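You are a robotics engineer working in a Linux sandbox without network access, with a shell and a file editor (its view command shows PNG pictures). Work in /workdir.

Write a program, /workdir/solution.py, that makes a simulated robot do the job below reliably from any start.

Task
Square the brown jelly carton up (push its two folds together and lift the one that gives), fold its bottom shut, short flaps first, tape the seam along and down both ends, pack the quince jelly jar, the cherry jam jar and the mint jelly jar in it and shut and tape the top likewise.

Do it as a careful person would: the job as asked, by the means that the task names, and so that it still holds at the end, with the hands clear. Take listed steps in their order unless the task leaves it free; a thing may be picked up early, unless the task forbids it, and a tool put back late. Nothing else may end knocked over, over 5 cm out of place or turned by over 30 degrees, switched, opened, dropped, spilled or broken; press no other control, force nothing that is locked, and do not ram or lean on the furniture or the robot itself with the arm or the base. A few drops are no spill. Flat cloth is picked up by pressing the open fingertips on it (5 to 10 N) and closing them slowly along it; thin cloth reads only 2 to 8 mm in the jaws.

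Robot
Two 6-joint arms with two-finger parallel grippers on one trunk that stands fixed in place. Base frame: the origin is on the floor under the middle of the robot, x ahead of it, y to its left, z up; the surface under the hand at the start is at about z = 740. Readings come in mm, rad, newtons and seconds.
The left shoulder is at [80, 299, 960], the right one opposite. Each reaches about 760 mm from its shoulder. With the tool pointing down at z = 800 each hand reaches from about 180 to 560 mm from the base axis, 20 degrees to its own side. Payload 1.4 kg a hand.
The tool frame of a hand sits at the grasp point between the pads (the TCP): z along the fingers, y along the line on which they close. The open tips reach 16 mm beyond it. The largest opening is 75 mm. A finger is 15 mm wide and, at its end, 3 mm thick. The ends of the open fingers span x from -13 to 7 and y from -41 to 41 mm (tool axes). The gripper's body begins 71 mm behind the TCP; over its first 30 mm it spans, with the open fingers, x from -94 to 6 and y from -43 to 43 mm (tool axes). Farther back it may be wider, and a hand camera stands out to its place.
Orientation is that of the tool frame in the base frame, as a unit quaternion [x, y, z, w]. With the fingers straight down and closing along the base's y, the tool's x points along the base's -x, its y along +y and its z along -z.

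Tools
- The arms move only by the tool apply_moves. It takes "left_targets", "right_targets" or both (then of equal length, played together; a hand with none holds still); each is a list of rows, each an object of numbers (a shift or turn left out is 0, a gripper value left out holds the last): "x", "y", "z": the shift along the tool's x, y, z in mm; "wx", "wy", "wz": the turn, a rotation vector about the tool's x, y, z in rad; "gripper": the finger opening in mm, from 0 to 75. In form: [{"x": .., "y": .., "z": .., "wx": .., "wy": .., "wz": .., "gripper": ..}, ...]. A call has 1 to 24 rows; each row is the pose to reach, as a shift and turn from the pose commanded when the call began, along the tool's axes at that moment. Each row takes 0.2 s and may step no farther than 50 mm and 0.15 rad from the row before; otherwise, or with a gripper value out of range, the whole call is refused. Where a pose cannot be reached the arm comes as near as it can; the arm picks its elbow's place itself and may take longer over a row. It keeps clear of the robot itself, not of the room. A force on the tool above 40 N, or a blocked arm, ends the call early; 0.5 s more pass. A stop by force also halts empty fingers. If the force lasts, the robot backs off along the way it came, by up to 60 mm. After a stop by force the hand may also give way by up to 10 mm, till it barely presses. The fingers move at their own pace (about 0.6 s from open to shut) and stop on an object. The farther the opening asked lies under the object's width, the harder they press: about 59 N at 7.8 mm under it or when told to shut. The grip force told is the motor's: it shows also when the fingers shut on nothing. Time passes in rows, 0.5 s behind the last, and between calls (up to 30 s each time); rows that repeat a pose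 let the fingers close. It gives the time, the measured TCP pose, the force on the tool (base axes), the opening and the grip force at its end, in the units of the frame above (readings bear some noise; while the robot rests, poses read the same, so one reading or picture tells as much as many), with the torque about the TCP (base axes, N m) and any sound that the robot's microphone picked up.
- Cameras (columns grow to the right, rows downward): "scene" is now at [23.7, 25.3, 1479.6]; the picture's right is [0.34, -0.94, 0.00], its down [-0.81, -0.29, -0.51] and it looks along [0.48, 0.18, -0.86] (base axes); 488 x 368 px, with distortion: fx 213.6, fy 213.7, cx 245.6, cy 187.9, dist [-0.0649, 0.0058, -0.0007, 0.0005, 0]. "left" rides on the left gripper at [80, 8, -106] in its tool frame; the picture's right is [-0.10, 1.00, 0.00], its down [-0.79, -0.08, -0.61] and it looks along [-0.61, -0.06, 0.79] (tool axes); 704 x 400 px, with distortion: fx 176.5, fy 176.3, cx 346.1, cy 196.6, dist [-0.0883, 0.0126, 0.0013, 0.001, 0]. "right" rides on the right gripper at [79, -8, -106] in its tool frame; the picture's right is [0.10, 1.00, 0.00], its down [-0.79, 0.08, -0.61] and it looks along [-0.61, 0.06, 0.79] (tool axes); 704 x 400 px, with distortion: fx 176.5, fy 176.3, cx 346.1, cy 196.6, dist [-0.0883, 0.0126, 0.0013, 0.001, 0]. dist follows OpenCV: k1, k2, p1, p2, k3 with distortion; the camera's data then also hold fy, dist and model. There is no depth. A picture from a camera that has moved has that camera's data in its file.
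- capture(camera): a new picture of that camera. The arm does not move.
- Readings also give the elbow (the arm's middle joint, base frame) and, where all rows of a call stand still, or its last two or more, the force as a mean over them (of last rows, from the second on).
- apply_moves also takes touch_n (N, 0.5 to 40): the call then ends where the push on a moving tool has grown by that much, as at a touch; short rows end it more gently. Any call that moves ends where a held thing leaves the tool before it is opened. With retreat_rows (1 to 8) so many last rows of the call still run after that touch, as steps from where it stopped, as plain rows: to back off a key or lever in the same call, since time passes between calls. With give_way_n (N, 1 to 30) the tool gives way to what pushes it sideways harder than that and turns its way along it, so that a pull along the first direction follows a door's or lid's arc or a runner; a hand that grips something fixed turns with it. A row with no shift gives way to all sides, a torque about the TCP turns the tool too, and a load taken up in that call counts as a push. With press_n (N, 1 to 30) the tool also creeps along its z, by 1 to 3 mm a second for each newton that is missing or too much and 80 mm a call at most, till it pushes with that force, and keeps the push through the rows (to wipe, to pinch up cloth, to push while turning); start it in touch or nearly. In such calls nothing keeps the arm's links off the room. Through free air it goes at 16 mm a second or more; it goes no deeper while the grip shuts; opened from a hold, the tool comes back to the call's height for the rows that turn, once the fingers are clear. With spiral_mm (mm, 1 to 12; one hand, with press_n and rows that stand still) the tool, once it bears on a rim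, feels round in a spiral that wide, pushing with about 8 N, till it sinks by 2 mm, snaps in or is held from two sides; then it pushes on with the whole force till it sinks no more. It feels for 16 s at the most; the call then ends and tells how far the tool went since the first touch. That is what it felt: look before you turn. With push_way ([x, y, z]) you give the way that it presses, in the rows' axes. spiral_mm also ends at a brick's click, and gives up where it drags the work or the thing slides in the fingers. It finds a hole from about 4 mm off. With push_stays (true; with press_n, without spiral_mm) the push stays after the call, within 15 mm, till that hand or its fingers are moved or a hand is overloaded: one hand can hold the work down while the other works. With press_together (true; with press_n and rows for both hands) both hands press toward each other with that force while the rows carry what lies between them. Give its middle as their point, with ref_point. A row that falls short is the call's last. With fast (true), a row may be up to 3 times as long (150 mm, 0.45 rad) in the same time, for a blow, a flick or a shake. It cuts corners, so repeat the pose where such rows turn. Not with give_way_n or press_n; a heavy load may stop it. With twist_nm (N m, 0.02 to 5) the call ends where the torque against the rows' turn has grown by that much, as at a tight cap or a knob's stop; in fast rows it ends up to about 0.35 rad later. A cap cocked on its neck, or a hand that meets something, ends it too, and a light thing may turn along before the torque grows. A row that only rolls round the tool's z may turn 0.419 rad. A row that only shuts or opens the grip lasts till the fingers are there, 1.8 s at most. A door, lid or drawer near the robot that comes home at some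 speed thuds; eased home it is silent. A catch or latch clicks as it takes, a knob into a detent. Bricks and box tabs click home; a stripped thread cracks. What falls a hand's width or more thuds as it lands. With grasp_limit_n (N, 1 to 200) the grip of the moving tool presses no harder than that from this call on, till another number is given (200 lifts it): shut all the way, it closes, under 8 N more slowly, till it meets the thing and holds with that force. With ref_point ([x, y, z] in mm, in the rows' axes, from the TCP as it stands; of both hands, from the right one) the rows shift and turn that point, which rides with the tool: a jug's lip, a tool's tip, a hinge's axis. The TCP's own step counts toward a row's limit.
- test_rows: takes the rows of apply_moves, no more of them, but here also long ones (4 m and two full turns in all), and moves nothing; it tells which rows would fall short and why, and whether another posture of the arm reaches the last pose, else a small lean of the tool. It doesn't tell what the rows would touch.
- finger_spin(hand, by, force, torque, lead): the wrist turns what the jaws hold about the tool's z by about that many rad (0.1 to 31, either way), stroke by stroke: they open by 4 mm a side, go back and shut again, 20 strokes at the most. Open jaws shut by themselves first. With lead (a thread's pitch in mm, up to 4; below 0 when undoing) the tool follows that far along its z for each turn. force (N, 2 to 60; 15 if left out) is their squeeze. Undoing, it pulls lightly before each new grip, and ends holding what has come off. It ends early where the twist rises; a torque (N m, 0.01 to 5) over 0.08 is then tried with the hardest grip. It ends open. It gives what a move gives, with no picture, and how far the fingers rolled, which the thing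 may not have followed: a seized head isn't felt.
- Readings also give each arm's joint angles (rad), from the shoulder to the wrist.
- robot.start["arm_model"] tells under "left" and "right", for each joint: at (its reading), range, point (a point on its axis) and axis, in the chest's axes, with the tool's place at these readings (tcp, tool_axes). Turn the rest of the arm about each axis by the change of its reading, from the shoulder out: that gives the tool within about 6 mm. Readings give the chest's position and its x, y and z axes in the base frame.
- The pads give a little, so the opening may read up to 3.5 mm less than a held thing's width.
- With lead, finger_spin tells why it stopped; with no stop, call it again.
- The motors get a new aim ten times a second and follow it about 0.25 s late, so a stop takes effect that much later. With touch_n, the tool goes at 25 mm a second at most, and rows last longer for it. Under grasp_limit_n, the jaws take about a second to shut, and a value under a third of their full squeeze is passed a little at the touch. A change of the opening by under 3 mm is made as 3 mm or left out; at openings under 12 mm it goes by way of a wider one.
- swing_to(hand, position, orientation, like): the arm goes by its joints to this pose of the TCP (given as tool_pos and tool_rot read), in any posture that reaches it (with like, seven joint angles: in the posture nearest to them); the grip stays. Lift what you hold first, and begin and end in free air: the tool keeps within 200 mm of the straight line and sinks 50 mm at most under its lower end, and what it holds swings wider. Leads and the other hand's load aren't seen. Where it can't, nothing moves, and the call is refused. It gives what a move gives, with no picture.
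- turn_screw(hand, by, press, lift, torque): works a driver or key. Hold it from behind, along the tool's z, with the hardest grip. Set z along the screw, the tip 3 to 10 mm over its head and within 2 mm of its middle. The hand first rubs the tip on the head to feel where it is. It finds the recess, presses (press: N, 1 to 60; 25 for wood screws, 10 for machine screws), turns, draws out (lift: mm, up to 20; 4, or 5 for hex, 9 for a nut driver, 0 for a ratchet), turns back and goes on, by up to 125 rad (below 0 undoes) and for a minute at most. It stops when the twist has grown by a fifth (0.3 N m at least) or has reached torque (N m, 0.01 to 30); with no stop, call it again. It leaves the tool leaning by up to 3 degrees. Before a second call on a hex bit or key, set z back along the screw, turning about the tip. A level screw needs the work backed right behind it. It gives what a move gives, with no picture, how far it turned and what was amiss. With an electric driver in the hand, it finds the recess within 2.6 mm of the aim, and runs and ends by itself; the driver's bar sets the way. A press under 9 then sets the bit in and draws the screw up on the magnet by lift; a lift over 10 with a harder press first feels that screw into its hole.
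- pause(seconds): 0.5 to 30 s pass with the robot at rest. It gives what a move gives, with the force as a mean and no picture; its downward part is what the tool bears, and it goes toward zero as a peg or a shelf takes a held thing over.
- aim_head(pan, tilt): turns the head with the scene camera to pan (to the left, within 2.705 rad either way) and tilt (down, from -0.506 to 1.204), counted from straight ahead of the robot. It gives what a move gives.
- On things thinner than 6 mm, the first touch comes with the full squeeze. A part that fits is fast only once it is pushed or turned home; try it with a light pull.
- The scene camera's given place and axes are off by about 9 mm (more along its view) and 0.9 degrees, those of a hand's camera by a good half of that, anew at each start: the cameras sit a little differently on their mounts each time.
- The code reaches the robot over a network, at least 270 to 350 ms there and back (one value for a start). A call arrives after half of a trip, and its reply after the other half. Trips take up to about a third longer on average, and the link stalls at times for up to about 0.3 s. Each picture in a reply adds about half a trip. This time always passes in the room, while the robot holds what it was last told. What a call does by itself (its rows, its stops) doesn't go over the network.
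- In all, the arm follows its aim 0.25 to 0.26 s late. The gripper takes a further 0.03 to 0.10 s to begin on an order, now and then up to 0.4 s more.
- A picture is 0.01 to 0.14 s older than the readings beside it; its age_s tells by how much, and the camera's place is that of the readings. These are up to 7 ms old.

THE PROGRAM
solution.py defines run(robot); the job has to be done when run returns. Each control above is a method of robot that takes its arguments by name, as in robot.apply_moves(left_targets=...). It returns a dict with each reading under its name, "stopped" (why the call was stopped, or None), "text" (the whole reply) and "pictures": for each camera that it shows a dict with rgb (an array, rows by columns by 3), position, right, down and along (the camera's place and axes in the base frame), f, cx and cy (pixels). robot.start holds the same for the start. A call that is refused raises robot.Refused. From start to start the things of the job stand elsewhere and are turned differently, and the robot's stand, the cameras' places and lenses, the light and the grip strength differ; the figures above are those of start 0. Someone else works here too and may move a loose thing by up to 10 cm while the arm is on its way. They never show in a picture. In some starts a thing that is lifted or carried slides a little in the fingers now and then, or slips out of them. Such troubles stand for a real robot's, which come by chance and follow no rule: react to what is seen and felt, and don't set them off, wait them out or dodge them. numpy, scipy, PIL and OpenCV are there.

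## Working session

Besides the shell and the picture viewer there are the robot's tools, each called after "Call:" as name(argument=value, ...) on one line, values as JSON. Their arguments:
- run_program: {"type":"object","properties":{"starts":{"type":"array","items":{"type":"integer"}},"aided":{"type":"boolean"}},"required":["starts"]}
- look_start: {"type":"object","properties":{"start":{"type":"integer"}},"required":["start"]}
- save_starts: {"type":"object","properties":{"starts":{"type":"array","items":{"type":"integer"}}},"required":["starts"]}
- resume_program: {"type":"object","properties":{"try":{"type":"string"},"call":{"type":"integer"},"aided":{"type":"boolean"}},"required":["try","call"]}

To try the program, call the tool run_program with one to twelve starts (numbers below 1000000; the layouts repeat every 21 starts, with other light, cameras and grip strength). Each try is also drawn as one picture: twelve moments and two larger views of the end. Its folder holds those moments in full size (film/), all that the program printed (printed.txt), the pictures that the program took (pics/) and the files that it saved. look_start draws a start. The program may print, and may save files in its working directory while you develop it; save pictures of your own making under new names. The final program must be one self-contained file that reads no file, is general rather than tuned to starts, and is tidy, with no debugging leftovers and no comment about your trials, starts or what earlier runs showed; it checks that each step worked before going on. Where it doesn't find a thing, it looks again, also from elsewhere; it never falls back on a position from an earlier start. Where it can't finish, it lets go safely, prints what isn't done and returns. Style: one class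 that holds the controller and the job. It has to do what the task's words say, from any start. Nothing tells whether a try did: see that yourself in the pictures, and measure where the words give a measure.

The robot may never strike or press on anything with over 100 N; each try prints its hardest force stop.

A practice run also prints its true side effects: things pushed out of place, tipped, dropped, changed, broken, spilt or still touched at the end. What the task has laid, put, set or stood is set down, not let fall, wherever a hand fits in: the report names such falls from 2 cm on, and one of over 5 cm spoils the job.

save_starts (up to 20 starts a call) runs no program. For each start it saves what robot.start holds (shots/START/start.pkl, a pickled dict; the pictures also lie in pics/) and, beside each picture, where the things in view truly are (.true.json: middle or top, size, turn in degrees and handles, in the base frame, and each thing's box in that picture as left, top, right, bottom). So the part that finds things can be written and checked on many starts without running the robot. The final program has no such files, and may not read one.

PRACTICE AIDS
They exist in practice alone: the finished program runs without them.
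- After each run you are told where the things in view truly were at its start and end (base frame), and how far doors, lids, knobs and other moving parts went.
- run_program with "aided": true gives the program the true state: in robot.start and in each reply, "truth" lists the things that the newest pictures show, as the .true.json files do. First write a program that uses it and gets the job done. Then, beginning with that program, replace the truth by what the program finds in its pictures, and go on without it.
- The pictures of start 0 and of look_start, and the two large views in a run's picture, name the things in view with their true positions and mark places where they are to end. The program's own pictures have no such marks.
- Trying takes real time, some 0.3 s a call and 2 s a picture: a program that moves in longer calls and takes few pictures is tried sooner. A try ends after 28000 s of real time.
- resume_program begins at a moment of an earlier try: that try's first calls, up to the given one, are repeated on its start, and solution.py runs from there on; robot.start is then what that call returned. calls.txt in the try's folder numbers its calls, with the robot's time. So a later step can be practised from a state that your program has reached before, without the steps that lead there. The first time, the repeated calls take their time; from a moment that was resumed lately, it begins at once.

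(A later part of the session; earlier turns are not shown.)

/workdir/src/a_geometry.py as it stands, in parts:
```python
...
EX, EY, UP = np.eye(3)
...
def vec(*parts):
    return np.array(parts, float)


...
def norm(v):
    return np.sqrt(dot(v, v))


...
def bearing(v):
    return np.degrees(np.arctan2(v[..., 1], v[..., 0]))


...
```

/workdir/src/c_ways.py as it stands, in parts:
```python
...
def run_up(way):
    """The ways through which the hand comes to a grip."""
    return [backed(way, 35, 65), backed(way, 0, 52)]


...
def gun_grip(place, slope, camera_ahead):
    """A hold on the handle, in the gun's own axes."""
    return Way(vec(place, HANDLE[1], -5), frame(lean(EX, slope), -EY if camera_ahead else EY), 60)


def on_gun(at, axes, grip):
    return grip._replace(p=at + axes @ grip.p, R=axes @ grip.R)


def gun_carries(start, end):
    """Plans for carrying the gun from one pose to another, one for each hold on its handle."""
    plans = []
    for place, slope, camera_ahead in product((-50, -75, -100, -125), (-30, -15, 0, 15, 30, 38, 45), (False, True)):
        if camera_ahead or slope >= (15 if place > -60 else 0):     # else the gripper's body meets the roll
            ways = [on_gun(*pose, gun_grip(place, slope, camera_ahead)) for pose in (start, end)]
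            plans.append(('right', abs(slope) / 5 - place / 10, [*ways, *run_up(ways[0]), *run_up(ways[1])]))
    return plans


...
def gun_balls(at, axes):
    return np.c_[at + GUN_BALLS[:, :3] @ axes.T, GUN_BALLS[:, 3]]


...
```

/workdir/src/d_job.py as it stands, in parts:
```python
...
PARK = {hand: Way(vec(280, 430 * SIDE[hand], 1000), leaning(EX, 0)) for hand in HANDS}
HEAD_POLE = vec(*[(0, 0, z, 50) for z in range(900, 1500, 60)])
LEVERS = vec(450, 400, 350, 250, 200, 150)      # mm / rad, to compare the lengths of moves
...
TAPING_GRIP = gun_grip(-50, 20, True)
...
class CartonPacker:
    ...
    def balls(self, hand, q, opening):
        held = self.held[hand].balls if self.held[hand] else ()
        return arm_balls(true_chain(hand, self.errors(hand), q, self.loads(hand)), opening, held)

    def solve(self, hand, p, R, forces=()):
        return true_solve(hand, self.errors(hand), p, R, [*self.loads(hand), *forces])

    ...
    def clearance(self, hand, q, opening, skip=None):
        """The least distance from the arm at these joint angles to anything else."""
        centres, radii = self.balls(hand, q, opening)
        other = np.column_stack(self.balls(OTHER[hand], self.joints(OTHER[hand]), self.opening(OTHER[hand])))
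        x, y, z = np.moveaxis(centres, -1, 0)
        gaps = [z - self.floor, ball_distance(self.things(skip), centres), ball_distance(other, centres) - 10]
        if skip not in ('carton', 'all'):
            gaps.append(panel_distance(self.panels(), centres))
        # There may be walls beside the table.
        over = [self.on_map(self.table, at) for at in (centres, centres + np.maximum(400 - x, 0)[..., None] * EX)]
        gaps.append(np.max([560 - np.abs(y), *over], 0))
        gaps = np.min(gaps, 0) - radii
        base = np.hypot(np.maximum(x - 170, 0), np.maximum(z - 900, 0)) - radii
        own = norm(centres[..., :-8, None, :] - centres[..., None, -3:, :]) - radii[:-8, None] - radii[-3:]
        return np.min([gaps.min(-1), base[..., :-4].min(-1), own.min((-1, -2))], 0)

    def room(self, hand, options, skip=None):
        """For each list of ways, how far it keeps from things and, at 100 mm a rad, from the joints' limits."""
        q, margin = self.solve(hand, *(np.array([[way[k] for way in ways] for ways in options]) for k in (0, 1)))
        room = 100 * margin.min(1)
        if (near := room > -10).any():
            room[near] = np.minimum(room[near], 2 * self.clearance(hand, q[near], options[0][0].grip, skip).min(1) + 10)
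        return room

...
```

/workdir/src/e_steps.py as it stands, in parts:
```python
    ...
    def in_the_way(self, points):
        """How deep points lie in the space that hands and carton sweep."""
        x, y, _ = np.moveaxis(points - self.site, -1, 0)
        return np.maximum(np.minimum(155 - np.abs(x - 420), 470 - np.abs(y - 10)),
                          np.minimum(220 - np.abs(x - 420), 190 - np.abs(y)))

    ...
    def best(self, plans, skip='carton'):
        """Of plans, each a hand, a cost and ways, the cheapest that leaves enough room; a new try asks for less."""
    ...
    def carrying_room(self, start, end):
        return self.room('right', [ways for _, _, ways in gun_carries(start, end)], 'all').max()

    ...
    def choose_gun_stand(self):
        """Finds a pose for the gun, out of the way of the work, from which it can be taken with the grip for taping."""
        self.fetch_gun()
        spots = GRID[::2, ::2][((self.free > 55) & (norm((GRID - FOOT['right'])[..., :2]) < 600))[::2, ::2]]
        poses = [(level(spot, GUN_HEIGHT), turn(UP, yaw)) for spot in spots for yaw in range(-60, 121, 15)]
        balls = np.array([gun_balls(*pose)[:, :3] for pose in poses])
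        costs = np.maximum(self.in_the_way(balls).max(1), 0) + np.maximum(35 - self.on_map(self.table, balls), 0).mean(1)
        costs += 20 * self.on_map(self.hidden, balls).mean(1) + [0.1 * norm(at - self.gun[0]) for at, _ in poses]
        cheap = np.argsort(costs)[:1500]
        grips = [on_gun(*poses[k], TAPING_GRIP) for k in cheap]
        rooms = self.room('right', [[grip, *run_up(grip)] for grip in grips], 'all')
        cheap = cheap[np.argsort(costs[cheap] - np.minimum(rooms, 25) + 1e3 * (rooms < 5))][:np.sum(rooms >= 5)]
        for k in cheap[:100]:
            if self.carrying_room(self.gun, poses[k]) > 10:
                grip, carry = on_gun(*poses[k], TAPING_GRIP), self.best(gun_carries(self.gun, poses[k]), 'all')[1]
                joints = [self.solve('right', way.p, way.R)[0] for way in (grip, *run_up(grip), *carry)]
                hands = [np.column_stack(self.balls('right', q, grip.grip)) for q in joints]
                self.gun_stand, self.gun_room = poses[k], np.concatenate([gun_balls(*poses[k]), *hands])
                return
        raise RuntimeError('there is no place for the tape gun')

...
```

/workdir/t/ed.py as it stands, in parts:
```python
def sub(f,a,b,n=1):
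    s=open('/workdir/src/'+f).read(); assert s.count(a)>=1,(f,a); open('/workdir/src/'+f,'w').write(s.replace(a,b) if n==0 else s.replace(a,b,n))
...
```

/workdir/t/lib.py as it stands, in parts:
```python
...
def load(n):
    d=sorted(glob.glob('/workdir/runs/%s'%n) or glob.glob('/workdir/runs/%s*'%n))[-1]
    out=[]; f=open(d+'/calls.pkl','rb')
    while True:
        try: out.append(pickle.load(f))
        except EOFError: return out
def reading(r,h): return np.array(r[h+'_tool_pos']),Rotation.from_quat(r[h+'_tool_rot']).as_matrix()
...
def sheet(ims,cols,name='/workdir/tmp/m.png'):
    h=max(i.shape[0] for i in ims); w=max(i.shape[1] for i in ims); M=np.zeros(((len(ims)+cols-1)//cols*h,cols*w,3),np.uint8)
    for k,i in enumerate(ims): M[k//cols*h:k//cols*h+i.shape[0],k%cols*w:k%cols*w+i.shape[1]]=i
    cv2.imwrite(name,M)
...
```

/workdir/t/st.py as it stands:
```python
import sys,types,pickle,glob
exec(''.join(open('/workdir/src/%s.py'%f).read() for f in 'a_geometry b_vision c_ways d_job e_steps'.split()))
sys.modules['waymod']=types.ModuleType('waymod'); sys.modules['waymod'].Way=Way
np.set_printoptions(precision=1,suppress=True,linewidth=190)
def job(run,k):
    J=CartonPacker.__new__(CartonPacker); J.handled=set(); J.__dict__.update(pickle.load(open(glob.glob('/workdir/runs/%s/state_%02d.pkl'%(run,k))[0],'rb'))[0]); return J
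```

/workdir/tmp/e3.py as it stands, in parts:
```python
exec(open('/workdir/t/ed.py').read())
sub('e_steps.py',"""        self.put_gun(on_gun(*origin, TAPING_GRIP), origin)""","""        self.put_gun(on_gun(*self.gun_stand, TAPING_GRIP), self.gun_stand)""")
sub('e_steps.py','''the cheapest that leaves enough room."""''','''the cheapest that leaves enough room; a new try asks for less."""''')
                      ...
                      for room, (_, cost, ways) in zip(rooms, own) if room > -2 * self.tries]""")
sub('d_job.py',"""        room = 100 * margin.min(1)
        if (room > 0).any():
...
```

View /workdir/tmp/m.png

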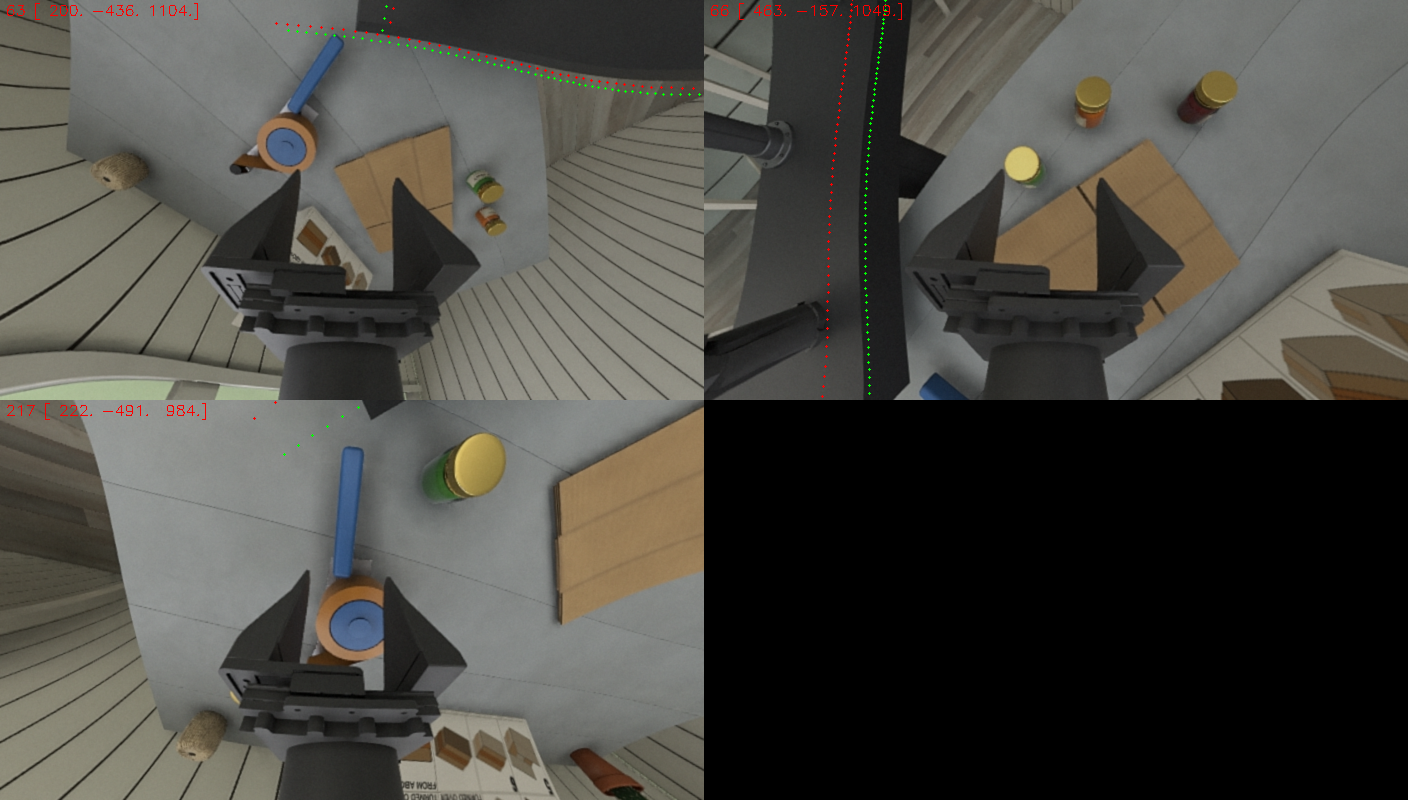

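```bash
cd /workdir; cat > tmp/e4.py <<'E'
exec(open('/workdir/t/ed.py').read())
sub('d_job.py',"base = np.hypot(np.maximum(x - 170, 0), np.maximum(z - 900, 0)) - radii","base = norm(np.maximum(np.stack([x, np.abs(y), z], -1) - STAND_CORNER, 0)) - radii")
sub('d_job.py',"HEAD_POLE = ","STAND_CORNER = vec(165, 435, 890)\nHEAD_POLE = ")
sub('e_steps.py',"""        grips = [on_gun(*poses[k], TAPING_GRIP) for k in cheap]
        rooms = self.room('right', [[grip, *run_up(grip)] for grip in grips], 'all')
""","""        grips = [[on_gun(poses[k][0] + off * EX, poses[k][1], TAPING_GRIP) for off in (0, 18)] for k in cheap]
        rooms = self.room('right', [[grip, farther, *run_up(grip), *run_up(farther)] for grip, farther in grips], 'all')
""")
E
python tmp/e4.py; cat > tmp/q.py <<'E'
exec(open('/workdir/t/st.py').read())
seen=set()
for d in sorted(glob.glob('/workdir/runs/07[39]_start*'))[::-1]:
    run=d.split('/')[-1]; n=int(run.split('start')[1])%21
    if n in seen or n==2: continue
    seen.add(n)
    if n%2!=int(sys.argv[1]): continue
    J=job(run,3); J.fetch_gun=lambda:None
    try: J.choose_gun_stand()
    except RuntimeError as e: print(n,run,e); continue
    g=on_gun(*J.gun_stand,TAPING_GRIP); c=J.best(gun_carries(J.gun,J.gun_stand),'all')[1][0]
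    print(n,run,'home',J.gun[0][:2].round(),round(bearing(J.gun[1][:,0])),'stand',J.gun_stand[0][:2],round(bearing(J.gun_stand[1][:,0])),'room %.0f'%J.room('right',[[g,*run_up(g)]],'all')[0],'carry %.0f'%J.carrying_room(J.gun,J.gun_stand),'way %.0f'%J.in_the_way(gun_balls(*J.gun_stand)[:,:3]).max(),'grip',((c.p-J.gun[0])@J.gun[1])[0].round(),(J.gun[1].T@c.R)[0,[0,2]],flush=True)
E
(python tmp/q.py 0 > tmp/a.txt &  python tmp/q.py 1 > tmp/b.txt; wait); cat tmp/a.txt tmp/b.txt | sort -n
```

```text
0 073_start21 home [ 546. -307.] 11 stand [ 580. -440.] 45 room 23 carry 32 way 8 grip -50.0 [-0.7  0.7]
1 079_start64 home [ 600. -549.] 8 stand [ 500. -520.] 45 room 23 carry 29 way -4 grip -50.0 [-0.9  0.5]
3 079_start66 home [ 535. -616.] 10 stand [ 500. -600.] 30 room 23 carry 32 way -89 grip -50.0 [-0.7  0.7]
4 079_start67 home [ 588. -300.] 10 stand [ 600. -420.] 45 room 23 carry 32 way -2 grip -50.0 [-0.7  0.7]
5 079_start68 home [ 535. -347.] 11 stand [ 600. -420.] 45 room 18 carry 32 way -2 grip -50.0 [-0.7  0.7]
6 073_start27 home [ 534. -407.] 10 stand [ 600. -420.] 45 room 15 carry 32 way -2 grip -50.0 [-0.7  0.7]
7 079_start28 home [ 543. -417.] 9 stand [ 600. -420.] 45 room 18 carry 32 way -2 grip -50.0 [-0.7  0.7]
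8 073_start29 home [ 537. -496.] 12 stand [ 500. -520.] 45 room 23 carry 31 way -4 grip -50.0 [-0.8  0.6]
9 079_start72 home [ 530. -699.] 10 stand [ 480. -580.] 30 room 23 carry 31 way -69 grip -125.0 [-0.7  0.7]
11 079_start74 there is no place for the tape gun
12 079_start75 home [ 596. -445.] 12 stand [ 600. -420.] 45 room 12 carry 32 way -2 grip -50.0 [-0.7  0.7]
13 079_start76 home [ 600. -289.] 13 stand [ 600. -420.] 45 room 12 carry 33 way -2 grip -50.0 [-0.7  0.7]
14 073_start35 home [ 530. -400.] 12 stand [ 600. -400.] 45 room 17 carry 32 way -2 grip -50.0 [-0.7  0.7]
15 073_start36 home [ 582. -505.] 11 stand [ 500. -520.] 45 room 23 carry 31 way -4 grip -50.0 [-0.8  0.6]
16 079_start79 home [ 632. -306.] 10 stand [ 620. -400.] 45 room 11 carry 32 way -2 grip -50.0 [-0.7  0.7]
17 073_start38 home [ 532. -394.] 11 stand [ 600. -400.] 45 room 14 carry 32 way -2 grip -50.0 [-0.7  0.7]
18 073_start39 home [ 537. -505.] 11 stand [ 500. -520.] 45 room 23 carry 31 way -4 grip -50.0 [-0.8  0.6]
19 073_start40 home [ 595. -439.] 12 stand [ 600. -420.] 45 room 12 carry 32 way -2 grip -50.0 [-0.7  0.7]
20 079_start41 home [ 552. -396.] 11 stand [ 600. -420.] 45 room 13 carry 32 way -2 grip -50.0 [-0.7  0.7]
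```

```bash
cd /workdir; sed -i 's/costs\[cheap\] - np.minimum(rooms, 25) + 1e3/costs[cheap] - 2 * np.minimum(rooms, 22) + 1e3/' src/e_steps.py; cat > tmp/q2.py <<'E'
exec(open('/workdir/t/st.py').read())
J=job('079_start74',4); print(J.gun[0],bearing(J.gun[1][:,0]),J.gun_stand[0],bearing(J.gun_stand[1][:,0]))
for name,pose in (('now',J.gun),):
    for ahead in (False,):
        for place in (-50,-62,-75,-88,-100,-125):
            ways=[on_gun(*pose,gun_grip(place,s,ahead)) for s in (-30,-22,-15,-8,0,8,15)]
            print('  ',ahead,place,J.room('right',[[w,*run_up(w)] for w in ways],'all').round(),J.room('right',[[w] for w in ways],'all').round())
w=on_gun(*J.gun,gun_grip(-75,0,False))
for v in (w,*run_up(w)):
    q,m=J.solve('right',v.p,v.R); c,r=J.balls('right',q,60); print(q,m); print(np.c_[c,r][8:12].round())
E
python tmp/q2.py; grep -n "def run_up" -A3 src/c_ways.py
```

```text
[ 305.3 -518.1  769. ] -34.125 [ 360. -540.  769.] 29.999999999999996
   False -50 [ -3.  15.  23.  23.  24.   2. -25.] [ 23.  23.  23.  23.  24.   2. -16.]
   False -62 [  1.  19.  23.  23.   6. -18. -30.] [ 23.  23.  23.  23.   6. -18. -30.]
   False -75 [  6.  22.  23.  11. -16. -32. -38.] [ 23.  23.  23.  11. -16. -32. -38.]
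   False -88 [ 10.  23.  14. -12. -31. -38. -38.] [ 23.  23.  14. -12. -31. -38. -38.]
   False -100 [ 13.  21.  -8. -27. -38. -38. -38.] [ 23.  21.  -8. -27. -38. -38. -38.]
   False -125 [  9. -21. -38. -38. -38. -38. -38.] [  9. -21. -38. -38. -38. -38. -38.]
[-0.8  0.5  2.2  0.5  1.6 -0.2] 0.8722806092211277
[[ 270. -515.  852.   60.]
 [ 270. -515.  894.   45.]
 [ 200. -468.  868.   16.]
 [ 167. -446.  870.   24.]]
[-0.8  0.2  2.   0.9  1.6 -0.2] 0.6570097390699255
[[ 270. -515.  952.   60.]
 [ 270. -515.  994.   45.]
 [ 200. -468.  968.   16.]
 [ 167. -446.  970.   24.]]
[-0.8  0.3  2.1  0.7  1.6 -0.2] 0.847183382208933
[[ 270. -515.  904.   60.]
 [ 270. -515.  946.   45.]
 [ 200. -468.  920.   16.]
 [ 167. -446.  922.   24.]]
24:def run_up(way):
25-    """The ways through which the hand comes to a grip."""
26-    return [backed(way, 35, 65), backed(way, 0, 52)]
27-
```

```bash
cd /workdir; cat > tmp/e5.py <<'E'
exec(open('/workdir/t/ed.py').read())
sub('d_job.py',"STAND_CORNER = vec(165, 435, 890)","STAND_CORNER = vec(160, 432, 870)")
sub('c_ways.py',"(-30, -15, 0, 15, 30, 38, 45), (False","(-15, -8, 0, 15, 30, 38, 45), (False")
sub('c_ways.py',"slope >= (15 if place > -60 else 0):     #","slope >= np.interp(place, [-100, -75, -50], [-15, -8, 15]):     #")
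E
python tmp/e5.py; (python tmp/q.py 0 > tmp/a.txt &  python tmp/q.py 1 > tmp/b.txt; wait); cat tmp/a.txt tmp/b.txt | sort -n; cat t/q3.py; sed -n '/== 3/,$p' runs/079_start65/log.txt | cut -c1-200 | head
```

```text
0 073_start21 home [ 546. -307.] 11 stand [ 580. -440.] 45 room 23 carry 32 way 8 grip -50.0 [-0.7  0.7]
1 079_start64 home [ 600. -549.] 8 stand [ 500. -520.] 45 room 23 carry 29 way -4 grip -50.0 [-0.9  0.5]
3 079_start66 home [ 535. -616.] 10 stand [ 500. -600.] 30 room 23 carry 32 way -89 grip -50.0 [-0.7  0.7]
4 079_start67 home [ 588. -300.] 10 stand [ 600. -420.] 45 room 23 carry 32 way -2 grip -50.0 [-0.7  0.7]
5 079_start68 home [ 535. -347.] 11 stand [ 580. -440.] 45 room 23 carry 32 way 8 grip -50.0 [-0.7  0.7]
6 073_start27 home [ 534. -407.] 10 stand [ 500. -520.] 45 room 23 carry 32 way -4 grip -50.0 [-0.7  0.7]
7 079_start28 home [ 543. -417.] 9 stand [ 580. -440.] 45 room 23 carry 32 way 8 grip -50.0 [-0.7  0.7]
8 073_start29 home [ 537. -496.] 12 stand [ 500. -520.] 45 room 23 carry 31 way -4 grip -50.0 [-0.8  0.6]
9 079_start72 home [ 530. -699.] 10 stand [ 480. -580.] 30 room 23 carry 31 way -69 grip -125.0 [-0.7  0.7]
11 079_start74 home [ 306. -518.] -34 stand [ 320. -560.] 45 room 23 carry 23 way -16 grip -75.0 [-1.  -0.1]
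12 079_start75 home [ 596. -445.] 12 stand [ 500. -520.] 45 room 23 carry 27 way -4 grip -50.0 [-0.9  0.5]
13 079_start76 home [ 600. -289.] 13 stand [ 640. -320.] -60 room 19 carry 32 way 19 grip -50.0 [-0.7  0.7]
14 073_start35 home [ 530. -400.] 12 stand [ 480. -520.] 30 room 23 carry 32 way -9 grip -50.0 [-0.7  0.7]
15 073_start36 home [ 582. -505.] 11 stand [ 500. -520.] 45 room 23 carry 31 way -4 grip -50.0 [-0.8  0.6]
16 079_start79 home [ 632. -306.] 10 stand [ 620. -400.] 45 room 11 carry 32 way -2 grip -50.0 [-0.7  0.7]
17 073_start38 home [ 532. -394.] 11 stand [ 460. -520.] 30 room 23 carry 32 way -9 grip -50.0 [-0.7  0.7]
18 073_start39 home [ 537. -505.] 11 stand [ 500. -520.] 45 room 23 carry 31 way -4 grip -50.0 [-0.8  0.6]
19 073_start40 home [ 595. -439.] 12 stand [ 500. -520.] 45 room 23 carry 29 way -4 grip -50.0 [-0.9  0.5]
20 079_start41 home [ 552. -396.] 11 stand [ 480. -520.] 45 room 23 carry 26 way -4 grip -50.0 [-0.9  0.5]
__name__='x'; exec(open('/workdir/t/dry.py').read())
S=pickle.load(open('/workdir/tmp/S_077_start2.pkl','rb'))
g=S['gun']
for place in (-50,-75,-100,-125,-135):
    print('place',place)
    for slope in (30,38,45,52,58,64):
        row=[]
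        for ca in (0,1):
            for skew in (0,-15,-28,-40):
                grip=gun_grip(place,slope,ca); w=on_gun(*g,grip._replace(R=turn(UP,skew)@grip.R))
                q,m=solve('right',w.p,w.R); c,r=arm_balls(chain('right',q),60)
                row.append('%5.0f/%3.0f'%(100*m,(c[:,2]-r).min()-TABLE))
        print(slope,' '.join(row))
== 3 find a place for the tape gun call 67 t=135 cpu=8
   !! #69 apply_moves stopped in row 15 (right hand): the force on the tool passed its limit at 40 N (the readings are from after the stop); the commanded pose is now the measured one ['stopped in row
TROUBLE #69 stopped in row 15 (right hand): the force on the tool passed its limit at 40 N (the readings are from after the stop); the commanded pose is now the measured one ['choose_gun_stand:1875', 
   !! #72 apply_moves stopped in row 4 (right hand): the force on the tool passed its limit at 62 N (the readings are from after the stop); the commanded pose is now the measured one ['stopped in row 
   !! #75 apply_moves stopped in row 3 (right hand): the force on the tool passed its limit at 46 N (the readings are from after the stop); the commanded pose is now the measured one ['stopped in row 
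WITHDRAW FAILED stopped in row 3 (right hand): the force on the tool passed its limit at 46 N (the readings are from after the stop); the commanded pose is now the measured one
   !! #78 apply_moves stopped in row 3 (right hand): the force on the tool passed its limit at 47 N (the readings are from after the stop); the commanded pose is now the measured one ['stopped in row 
   !! #80 apply_moves stopped in row 3 (right hand): the force on the tool passed its limit at 46 N (the readings are from after the stop); the commanded pose is now the measured one ['stopped in row 
WITHDRAW FAILED stopped in row 3 (right hand): the force on the tool passed its limit at 46 N (the readings are from after the stop); the commanded pose is now the measured one
   !! #83 apply_moves stopped in row 3 (right hand): the force on the tool passed its limit at 58 N (the readings are from after the stop); the commanded pose is now the measured one ['stopped in row 
```

```bash
cd /workdir; sed -i 's/for yaw in range(-60, 121, 15)\]/for yaw in range(0, 76, 15)]/' src/e_steps.py; python - <<'E'
import json,glob
for k in (2,10):
    for f in sorted(glob.glob('/workdir/shots/%d/pics/000_scene.true.json'%k)):
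        for t in json.load(open(f))['things']:
            if 'carton ' not in t['name'] or 'inside' in t['name'] or 'leaf' in t['name']: print(k,{a:b for a,b in t.items() if a!='box'})
exec(open('/workdir/t/lib.py').read())
ims=[cv2.resize(cv2.imread('/workdir/shots/%d/pics/000_scene.png'%k),None,fx=1.45,fy=1.45,interpolation=cv2.INTER_CUBIC) for k in (2,10)]
sheet(ims,2)
E
python t/q3.py
```

```text
2 {'name': 'quince jelly jar', 'centre': [328.0, 112.0, 776.0], 'size': [54.0, 54.0, 72.0], 'yaw': 173.0, 'tilt': 0, 'foot_top_z': [740.0, 812.0]}
2 {'name': 'brown jelly carton inside', 'top': [431.0, 179.0, 818.0], 'size': [208.0, 138.0], 'yaw': -62.0}
2 {'name': 'cherry jam jar', 'centre': [430.0, 440.0, 776.0], 'size': [54.0, 54.0, 72.0], 'yaw': 23.0, 'tilt': 0, 'foot_top_z': [740.0, 812.0]}
2 {'name': 'mint jelly jar', 'centre': [641.0, -50.0, 776.0], 'size': [54.0, 54.0, 72.0], 'yaw': -101.0, 'tilt': 0, 'foot_top_z': [740.0, 812.0]}
10 {'name': 'quince jelly jar', 'centre': [367.0, 50.0, 776.0], 'size': [54.0, 54.0, 72.0], 'yaw': 95.0, 'tilt': 0, 'foot_top_z': [740.0, 812.0]}
10 {'name': 'brown jelly carton inside', 'top': [463.0, 188.0, 818.0], 'size': [208.0, 138.0], 'yaw': -62.0}
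10 {'name': 'cherry jam jar', 'centre': [517.0, 378.0, 776.0], 'size': [54.0, 54.0, 72.0], 'yaw': -54.0, 'tilt': 0, 'foot_top_z': [740.0, 812.0]}
10 {'name': 'mint jelly jar', 'centre': [451.0, -70.0, 776.0], 'size': [54.0, 54.0, 72.0], 'yaw': 66.0, 'tilt': 0, 'foot_top_z': [740.0, 812.0]}
place -50
30  -154/  1  -142/  2  -135/  2  -133/  2  -102/  7   -76/  7   -83/  7  -105/  7
38  -130/  5  -113/  6  -105/  7  -101/  7   -86/ 10   -62/  9   -85/  9  -105/  8
45  -111/  9   -90/ 10   -79/ 10   -76/ 11   -73/  1   -65/ -1   -87/ -3  -105/ -3
52   -92/  3   -69/  3   -57/  3   -52/  3   -63/ -9   -69/-12   -89/-15  -106/-16
58   -78/ -9   -52/ -9   -39/-10   -35/-10   -57/-17   -74/-22   -91/-26  -106/-27
64   -65/-21   -39/-22   -25/-23   -20/-24   -57/-26   -79/-32   -94/-36  -106/-37
place -75
30  -137/  1  -124/  2  -118/  3  -115/  3   -87/  7   -59/  7   -81/  7  -102/  7
38  -114/  5   -96/  7   -87/  7   -83/  7   -71/  9   -59/  8   -82/  8  -103/  7
45   -94/  9   -73/ 10   -62/ 11   -57/ 11   -59/ -0   -62/ -3   -84/ -4  -103/ -5
52   -76/  2   -52/  3   -39/  3   -34/  3   -49/-10   -67/-15   -87/-16  -104/-16
58   -62/-10   -36/-10   -22/-10   -17/-11   -46/-20   -72/-25   -90/-27  -104/-27
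64   -50/-22   -22/-24    -8/-25    -2/-25   -54/-29   -77/-36   -93/-37  -105/-37
place -100
30  -121/  2  -107/  3  -100/  4   -97/  4   -72/  7   -53/  7   -78/  7  -100/  7
38   -98/  6   -79/  7   -69/  8   -65/  8   -57/  9   -56/  8   -80/  7  -100/  6
45   -79/  9   -57/ 10   -45/ 11   -39/ 11   -45/ -1   -60/ -4   -82/ -5  -101/ -5
52   -61/  2   -36/  3   -22/  3   -16/  3   -36/-12   -64/-16   -85/-16  -102/-16
58   -48/-10   -20/-11    -5/-11     1/-12   -43/-22   -69/-27   -88/-27  -103/-27
64   -35/-23    -6/-25     9/-25    16/-25   -51/-32   -75/-37   -91/-37  -104/-37
place -125
30  -105/  3   -91/  4   -83/  5   -80/  5   -58/  7   -50/  7   -75/  7   -97/  6
38   -83/  6   -63/  8   -53/  8   -48/  9   -43/  8   -53/  7   -77/  6   -98/  6
45   -64/  9   -41/ 10   -28/ 11   -22/ 11   -32/ -2   -57/ -5   -79/ -5   -99/ -5
52   -47/  2   -20/  3    -6/  2     1/  2   -32/-14   -62/-16   -83/-16  -100/-16
58   -34/-11    -5/-11    11/-12    18/-12   -39/-24   -67/-27   -86/-27  -101/-27
64   -22/-24     9/-25    25/-25    33/-25   -47/-34   -73/-37   -89/-37  -102/-37
place -135
30   -98/  3   -84/  4   -77/  5   -73/  5   -53/  7   -49/  7   -74/  7   -96/  6
38   -77/  7   -57/  8   -46/  9   -41/  9   -38/  8   -52/  6   -76/  6   -97/  6
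45   -59/ 10   -35/ 11   -22/ 11   -15/ 11   -27/ -3   -55/ -5   -78/ -5   -98/ -5
52   -42/  2   -14/  2     1/  2     8/  2   -31/-14   -60/-16   -82/-16   -99/-16
58   -28/-11     1/-12    18/-12    25/-12   -37/-25   -66/-27   -85/-27  -100/-27
64   -16/-24    14/-25    32/-25    40/-25   -46/-35   -72/-37   -89/-37  -102/-37
```

View /workdir/tmp/m.png

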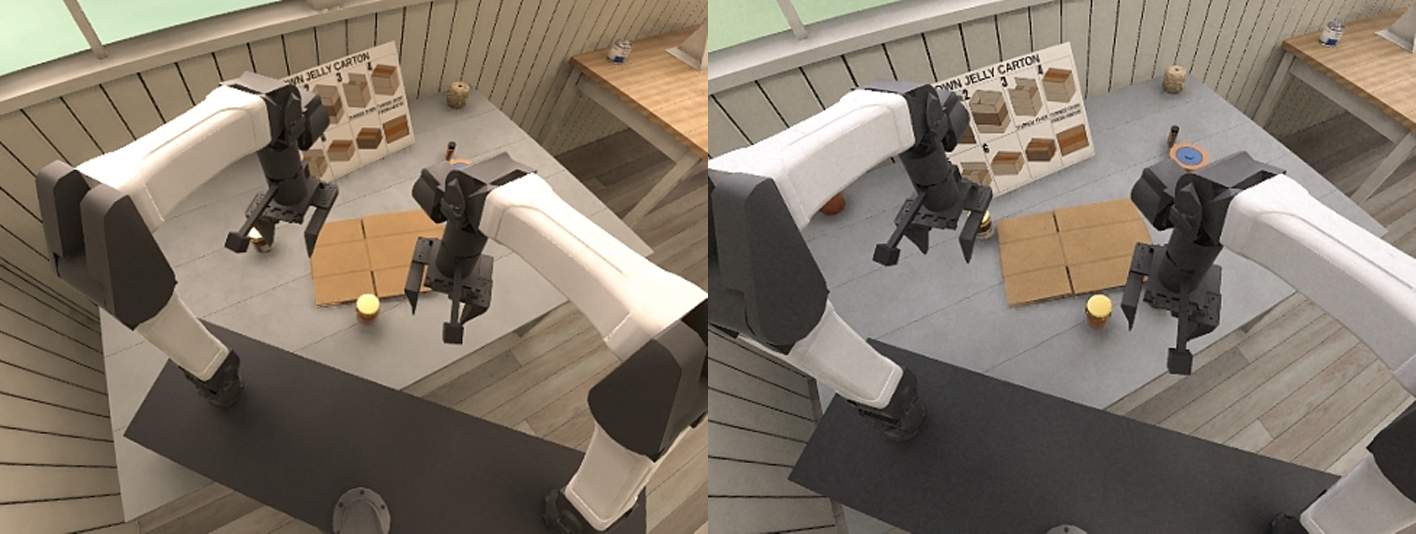

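```bash
cd /workdir; python - <<'E'
exec(open('/workdir/t/lib.py').read())
D=load('079_start65')
for m in range(66,len(D)):
    n,k,r=D[m]
    if 'right_tool_pos' not in r: continue
    g=[t for t in r['truth'] if 'gun' in t['name']]
    q=np.delete(r['right_joint angles'],2)
    print(m,n,len(k.get('right_targets',[])),np.round(r['right_tool_pos']),reading(r,'right')[1][:,2].round(2).tolist(),np.round(r['right_ft_force']),q.round(2).tolist(),g and (g[0]['centre'],g[0]['yaw'],g[0]['tilt']),(r['stopped'] or '')[:75])
    if 'right_targets' in k and m>69:
        R0=reading(last,'right')[1]; print('     ',' '.join(str((R0@vec(t['x'],t['y'],t['z'])).round()) for t in k['right_targets'][:4]))
    last=r
E
ls runs/079_start65/film; cat runs/079_start65/printed.txt
```

```text
66 pause 0 [ 286. -433. 1002.] [0.02, -0.04, -1.0] [ 1. -0. -0.] [-0.44, 0.08, 1.65, 1.38, 1.6, -0.4] [] 
68 apply_moves 15 [ 744. -152.  858.] [0.83, 0.16, -0.53] [-3. -0.  2.] [0.14, 1.13, 1.03, -0.04, 1.53, 1.58] ([810.0, -48.0, 769.0], 55.0, 0) 
69 apply_moves 20 [ 686. -162.  764.] [0.75, 0.14, -0.64] [-3. -1.  4.] [0.14, 1.13, 1.35, -0.21, 1.54, 1.57] ([805.0, -55.0, 769.0], 54.0, 0) stopped in row 15 (right hand): the force on the tool passed its limit at 4
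70 pause 0 [ 686. -163.  764.] [0.76, 0.14, -0.64] [2. 0. 1.] [0.14, 1.12, 1.35, -0.21, 1.54, 1.57] ([805.0, -55.0, 769.0], 54.0, 0) 
71 apply_moves 1 [ 686. -163.  764.] [0.76, 0.14, -0.64] [2. 1. 1.] [0.14, 1.12, 1.35, -0.21, 1.54, 1.57] ([805.0, -55.0, 769.0], 54.0, 0) 
      [-0.  0. -0.]
72 apply_moves 8 [ 689. -162.  771.] [0.81, 0.15, -0.57] [ 0. -3.  1.] [0.14, 1.12, 1.42, -0.36, 1.54, 1.57] ([805.0, -55.0, 769.0], 54.0, 0) stopped in row 4 (right hand): the force on the tool passed its limit at 62
      [0. 0. 0.] [-12.  -3.  14.] [-24.  -5.  29.] [-36.  -8.  44.]
73 apply_moves 0 [ 689. -163.  771.] [0.8, 0.15, -0.58] [ 5.  2. -1.] [0.14, 1.12, 1.4, -0.33, 1.53, 1.57] ([805.0, -55.0, 769.0], 54.0, 0) 
74 swing_to 0 [ 689. -163.  771.] [0.8, 0.15, -0.58] [ 5.  1. -1.] [0.14, 1.12, 1.4, -0.33, 1.53, 1.57] ([805.0, -55.0, 769.0], 54.0, 0) 
75 apply_moves 15 [ 690. -164.  771.] [0.8, 0.14, -0.59] [-0.  2.  0.] [0.13, 1.12, 1.4, -0.32, 1.53, 1.57] ([805.0, -55.0, 769.0], 54.0, 0) stopped in row 3 (right hand): the force on the tool passed its limit at 46
      [ -7. -27.  10.] [-17. -53.  22.] [-32. -80.  34.] [ -49. -106.   47.]
76 pause 0 [ 690. -164.  771.] [0.79, 0.15, -0.59] [ 5.  0. -0.] [0.13, 1.12, 1.4, -0.31, 1.53, 1.57] ([805.0, -55.0, 769.0], 54.0, 0) 
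77 apply_moves 1 [ 690. -164.  771.] [0.79, 0.15, -0.59] [ 5.  2. -3.] [0.13, 1.12, 1.4, -0.31, 1.53, 1.57] ([805.0, -55.0, 769.0], 54.0, 0) 
      [-0.  0. -0.]
78 apply_moves 8 [ 692. -162.  777.] [0.83, 0.16, -0.54] [-1. -1.  2.] [0.14, 1.12, 1.43, -0.41, 1.53, 1.58] ([805.0, -55.0, 769.0], 54.0, 0) stopped in row 3 (right hand): the force on the tool passed its limit at 47
      [0. 0. 0.] [-13.  -3.  14.] [-25.  -6.  27.] [-38.  -8.  41.]
79 swing_to 0 [ 693. -162.  777.] [0.82, 0.15, -0.54] [ 4.  2. -0.] [0.14, 1.12, 1.42, -0.4, 1.53, 1.58] ([805.0, -55.0, 769.0], 54.0, 0) 
80 apply_moves 15 [ 693. -164.  777.] [0.82, 0.15, -0.55] [ 1. -0.  1.] [0.13, 1.12, 1.42, -0.39, 1.53, 1.58] ([805.0, -55.0, 769.0], 54.0, 0) stopped in row 3 (right hand): the force on the tool passed its limit at 46
      [ -6. -27.   9.] [-16. -53.  20.] [-30. -80.  31.] [ -48. -106.   44.]
81 pause 0 [ 693. -163.  777.] [0.82, 0.15, -0.55] [ 6.  2. -2.] [0.13, 1.12, 1.41, -0.37, 1.53, 1.58] ([805.0, -55.0, 769.0], 54.0, 0) 
82 apply_moves 1 [ 693. -163.  777.] [0.82, 0.15, -0.55] [ 7.  2. -4.] [0.13, 1.12, 1.41, -0.37, 1.53, 1.58] ([805.0, -55.0, 769.0], 54.0, 0) 
      [-0.  0. -0.]
83 apply_moves 8 [ 694. -160.  783.] [0.85, 0.16, -0.5] [ 2.  1. -0.] [0.14, 1.12, 1.44, -0.46, 1.53, 1.58] ([805.0, -55.0, 769.0], 54.0, 0) stopped in row 3 (right hand): the force on the tool passed its limit at 58
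      [0. 0. 0.] [-13.  -3.  13.] [-26.  -6.  26.] [-39.  -9.  39.]
84 swing_to 0 [ 695. -162.  784.] [0.85, 0.16, -0.51] [ 6.  1. -2.] [0.14, 1.12, 1.44, -0.45, 1.53, 1.58] ([805.0, -55.0, 769.0], 54.0, 0) 
85 apply_moves 15 [ 696. -163.  783.] [0.83, 0.15, -0.53] [ 5.  0. -0.] [0.13, 1.12, 1.42, -0.4, 1.53, 1.58] ([805.0, -55.0, 769.0], 54.0, 0) stopped in row 3 (right hand): the force on the tool passed its limit at 50
      [ -6. -27.   8.] [-15. -54.  18.] [-29. -81.  28.] [ -47. -107.   40.]
86 pause 0 [ 696. -163.  783.] [0.83, 0.15, -0.53] [ 6.  0. -1.] [0.13, 1.12, 1.42, -0.4, 1.53, 1.58] ([805.0, -55.0, 769.0], 54.0, 0) 
87 apply_moves 1 [ 696. -163.  783.] [0.83, 0.15, -0.53] [ 7.  2. -2.] [0.13, 1.12, 1.42, -0.4, 1.53, 1.58] ([805.0, -55.0, 769.0], 54.0, 0) 
      [-0.  0. -0.]
88 apply_moves 8 [ 697. -160.  790.] [0.86, 0.16, -0.49] [-0. -1.  2.] [0.14, 1.12, 1.44, -0.48, 1.52, 1.59] ([805.0, -55.0, 769.0], 54.0, 0) stopped in row 3 (right hand): the force on the tool passed its limit at 56
      [0. 0. 0.] [-13.  -3.  13.] [-27.  -6.  25.] [-40.  -9.  38.]
89 swing_to 0 [ 698. -161.  790.] [0.86, 0.17, -0.49] [ 8.  1. -2.] [0.13, 1.11, 1.44, -0.48, 1.52, 1.59] ([805.0, -55.0, 769.0], 54.0, 0) 
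90 apply_moves 15 [ 699. -163.  790.] [0.85, 0.16, -0.49] [ 7.  1. -2.] [0.13, 1.11, 1.43, -0.45, 1.52, 1.59] ([805.0, -55.0, 769.0], 54.0, 0) stopped in row 3 (right hand): the force on the tool passed its limit at 45
      [ -5. -27.   8.] [-15. -54.  16.] [-29. -81.  26.] [ -47. -108.   37.]
00_0s.png
01_15s.png
02_28s.png
03_51s.png
04_66s.png
05_77s.png
06_88s.png
07_106s.png
08_121s.png
09_131s.png
10_149s.png
11_174s.png
Not done find a place for the tape gun stopped in row 15 (right hand): the force on the tool passed its limit at 40 N (the readings are from after the stop); the commanded pose is now the measured one
```

View /workdir/runs/079_start65/film/11_174s.png

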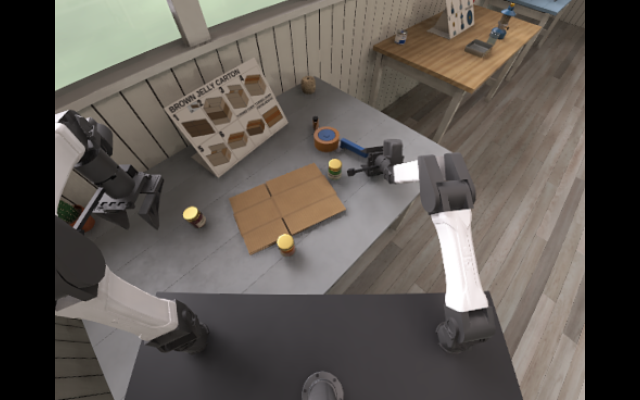

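```bash
cd /workdir; python - <<'E'
exec(open('/workdir/t/lib.py').read())
D=load('079_start65')
for m in (69,72,75): print(m,D[m][2]['text'],'\n')
n,k,r=D[69]; p0,R0=reading(D[68][2],'right')
print([ (p0+R0@vec(t['x'],t['y'],t['z'])).round().tolist() for t in k['right_targets']])
print([t for t in D[69][2]['truth'] if 'carton ' not in t['name']])
im=[cv2.resize(cv2.imread('/workdir/runs/079_start65/film/%s'%f)[90:250,280:520],None,fx=3,fy=3,interpolation=cv2.INTER_CUBIC) for f in ('10_149s.png','11_174s.png')]
sheet(im,2)
E
```

```text
69 clock: 144.0
left_tool_pos: [284.0, 431.7, 1003.3]
left_tool_rot: [0.008, 1.0, 0.011, -0.011]
left_ft_force: [0.5, 0.5, 0.1]
left_moment: [-0.01, 0.02, -0.02]
left_grip_width: 74.9
left_finger_force: 0.1
left_joint angles: [-0.438, 0.11, 0.0, 1.621, 1.421, 1.599, -0.456]
left_elbow: [104.1, 320.9, 1222.1]
right_tool_pos: [686.0, -161.9, 763.9]
right_tool_rot: [0.589, 0.689, 0.329, 0.266]
right_ft_force: [-2.6, -1.1, 3.7]
right_moment: [-0.12, 0.77, 0.37]
right_grip_width: 0.0
right_finger_force: 0.1
right_joint angles: [0.14, 1.126, 0.0, 1.354, -0.211, 1.539, 1.571]
right_elbow: [315.8, -264.0, 1074.1]
right joints allow a turn about the tool's z of: [0.349, -3.665]
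chest position: [-0.0, -0.0, 959.9]
chest axes: [[1.0, 0.0, -0.0001], [0.0, 1.0, 0.0], [0.0001, 0.0, 1.0]]
head pan, tilt: [0.002, 1.0]
stops so far: 1, the hardest at 40 N
stopped in row 15 (right hand): the force on the tool passed its limit at 40 N (the readings are from after the stop); the commanded pose is now the measured one 

72 clock: 148.9
left_tool_pos: [283.7, 432.1, 1003.3]
left_tool_rot: [0.007, 1.0, 0.011, -0.011]
left_ft_force: [0.0, -0.2, -0.3]
left_moment: [0.0, 0.0, -0.01]
left_grip_width: 74.9
left_finger_force: 0.1
left_joint angles: [-0.44, 0.11, 0.0, 1.62, 1.421, 1.6, -0.454]
left_elbow: [104.1, 320.9, 1222.1]
right_tool_pos: [688.8, -162.0, 771.1]
right_tool_rot: [0.576, 0.674, 0.36, 0.292]
right_ft_force: [0.5, -3.0, 0.6]
right_moment: [0.42, 0.82, 1.16]
right_grip_width: 14.8
right_finger_force: 0.1
right_joint angles: [0.138, 1.119, 0.0, 1.421, -0.361, 1.536, 1.571]
right_elbow: [315.0, -264.9, 1075.2]
right joints allow a turn about the tool's z of: [0.349, -3.665]
chest position: [0.1, -0.1, 959.9]
chest axes: [[1.0, 0.0, -0.0002], [0.0, 1.0, 0.0001], [0.0002, -0.0001, 1.0]]
head pan, tilt: [0.002, 1.0]
stops so far: 2, the hardest at 62 N
stopped in row 4 (right hand): the force on the tool passed its limit at 62 N (the readings are from after the stop); the commanded pose is now the measured one 

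75 clock: 152.4
left_tool_pos: [284.9, 432.3, 1002.3]
left_tool_rot: [0.003, 1.0, 0.01, -0.012]
left_ft_force: [0.4, -0.5, 0.0]
left_moment: [-0.01, 0.01, -0.01]
left_grip_width: 74.9
left_finger_force: 0.1
left_joint angles: [-0.442, 0.119, 0.0, 1.616, 1.421, 1.599, -0.447]
left_elbow: [106.1, 322.1, 1221.7]
right_tool_pos: [690.3, -164.4, 771.0]
right_tool_rot: [0.581, 0.675, 0.353, 0.286]
right_ft_force: [-0.3, 2.5, 0.2]
right_moment: [-0.08, 0.69, 0.11]
right_grip_width: 14.8
right_finger_force: 0.1
right_joint angles: [0.134, 1.121, 0.0, 1.396, -0.318, 1.534, 1.574]
right_elbow: [314.9, -266.0, 1075.0]
right joints allow a turn about the tool's z of: [0.349, -3.665]
chest position: [-0.0, -0.0, 959.9]
chest axes: [[1.0, -0.0002, -0.0001], [0.0002, 1.0, -0.0001], [0.0001, 0.0001, 1.0]]
head pan, tilt: [0.002, 1.0]
stops so far: 3, the hardest at 62 N
stopped in row 3 (right hand): the force on the tool passed its limit at 46 N (the readings are from after the stop); the commanded pose is now the measured one 

[[744.0, -152.0, 849.0], [744.0, -152.0, 840.0], [744.0, -152.0, 831.0], [744.0, -152.0, 822.0], [744.0, -152.0, 813.0], [729.0, -156.0, 780.0], [713.0, -160.0, 748.0], [693.0, -164.0, 717.0], [672.0, -169.0, 689.0], [662.0, -171.0, 690.0], [652.0, -172.0, 691.0], [642.0, -174.0, 691.0], [632.0, -176.0, 692.0], [621.0, -178.0, 693.0], [611.0, -180.0, 693.0], [601.0, -182.0, 694.0], [591.0, -184.0, 694.0], [581.0, -186.0, 695.0], [571.0, -188.0, 696.0], [560.0, -190.0, 696.0]]
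[{'name': 'quince jelly jar', 'centre': [328.0, 112.0, 776.0], 'size': [54.0, 54.0, 72.0], 'yaw': 173.0, 'tilt': 0, 'foot_top_z': [740.0, 812.0]}, {'name': 'cherry jam jar', 'centre': [430.0, 440.0, 776.0], 'size': [54.0, 54.0, 72.0], 'yaw': 23.0, 'tilt': 0, 'foot_top_z': [740.0, 812.0]}, {'name': 'mint jelly jar', 'centre': [641.0, -50.0, 776.0], 'size': [54.0, 54.0, 72.0], 'yaw': -101.0, 'tilt': 0, 'foot_top_z': [740.0, 812.0]}, {'name': 'blue tape gun', 'centre': [805.0, -55.0, 769.0], 'size': [307.0, 125.0, 58.0], 'yaw': 54.0, 'tilt': 0, 'foot_top_z': [740.0, 798.0], 'handles': [[764.0, -141.0, 769.0]]}]
```

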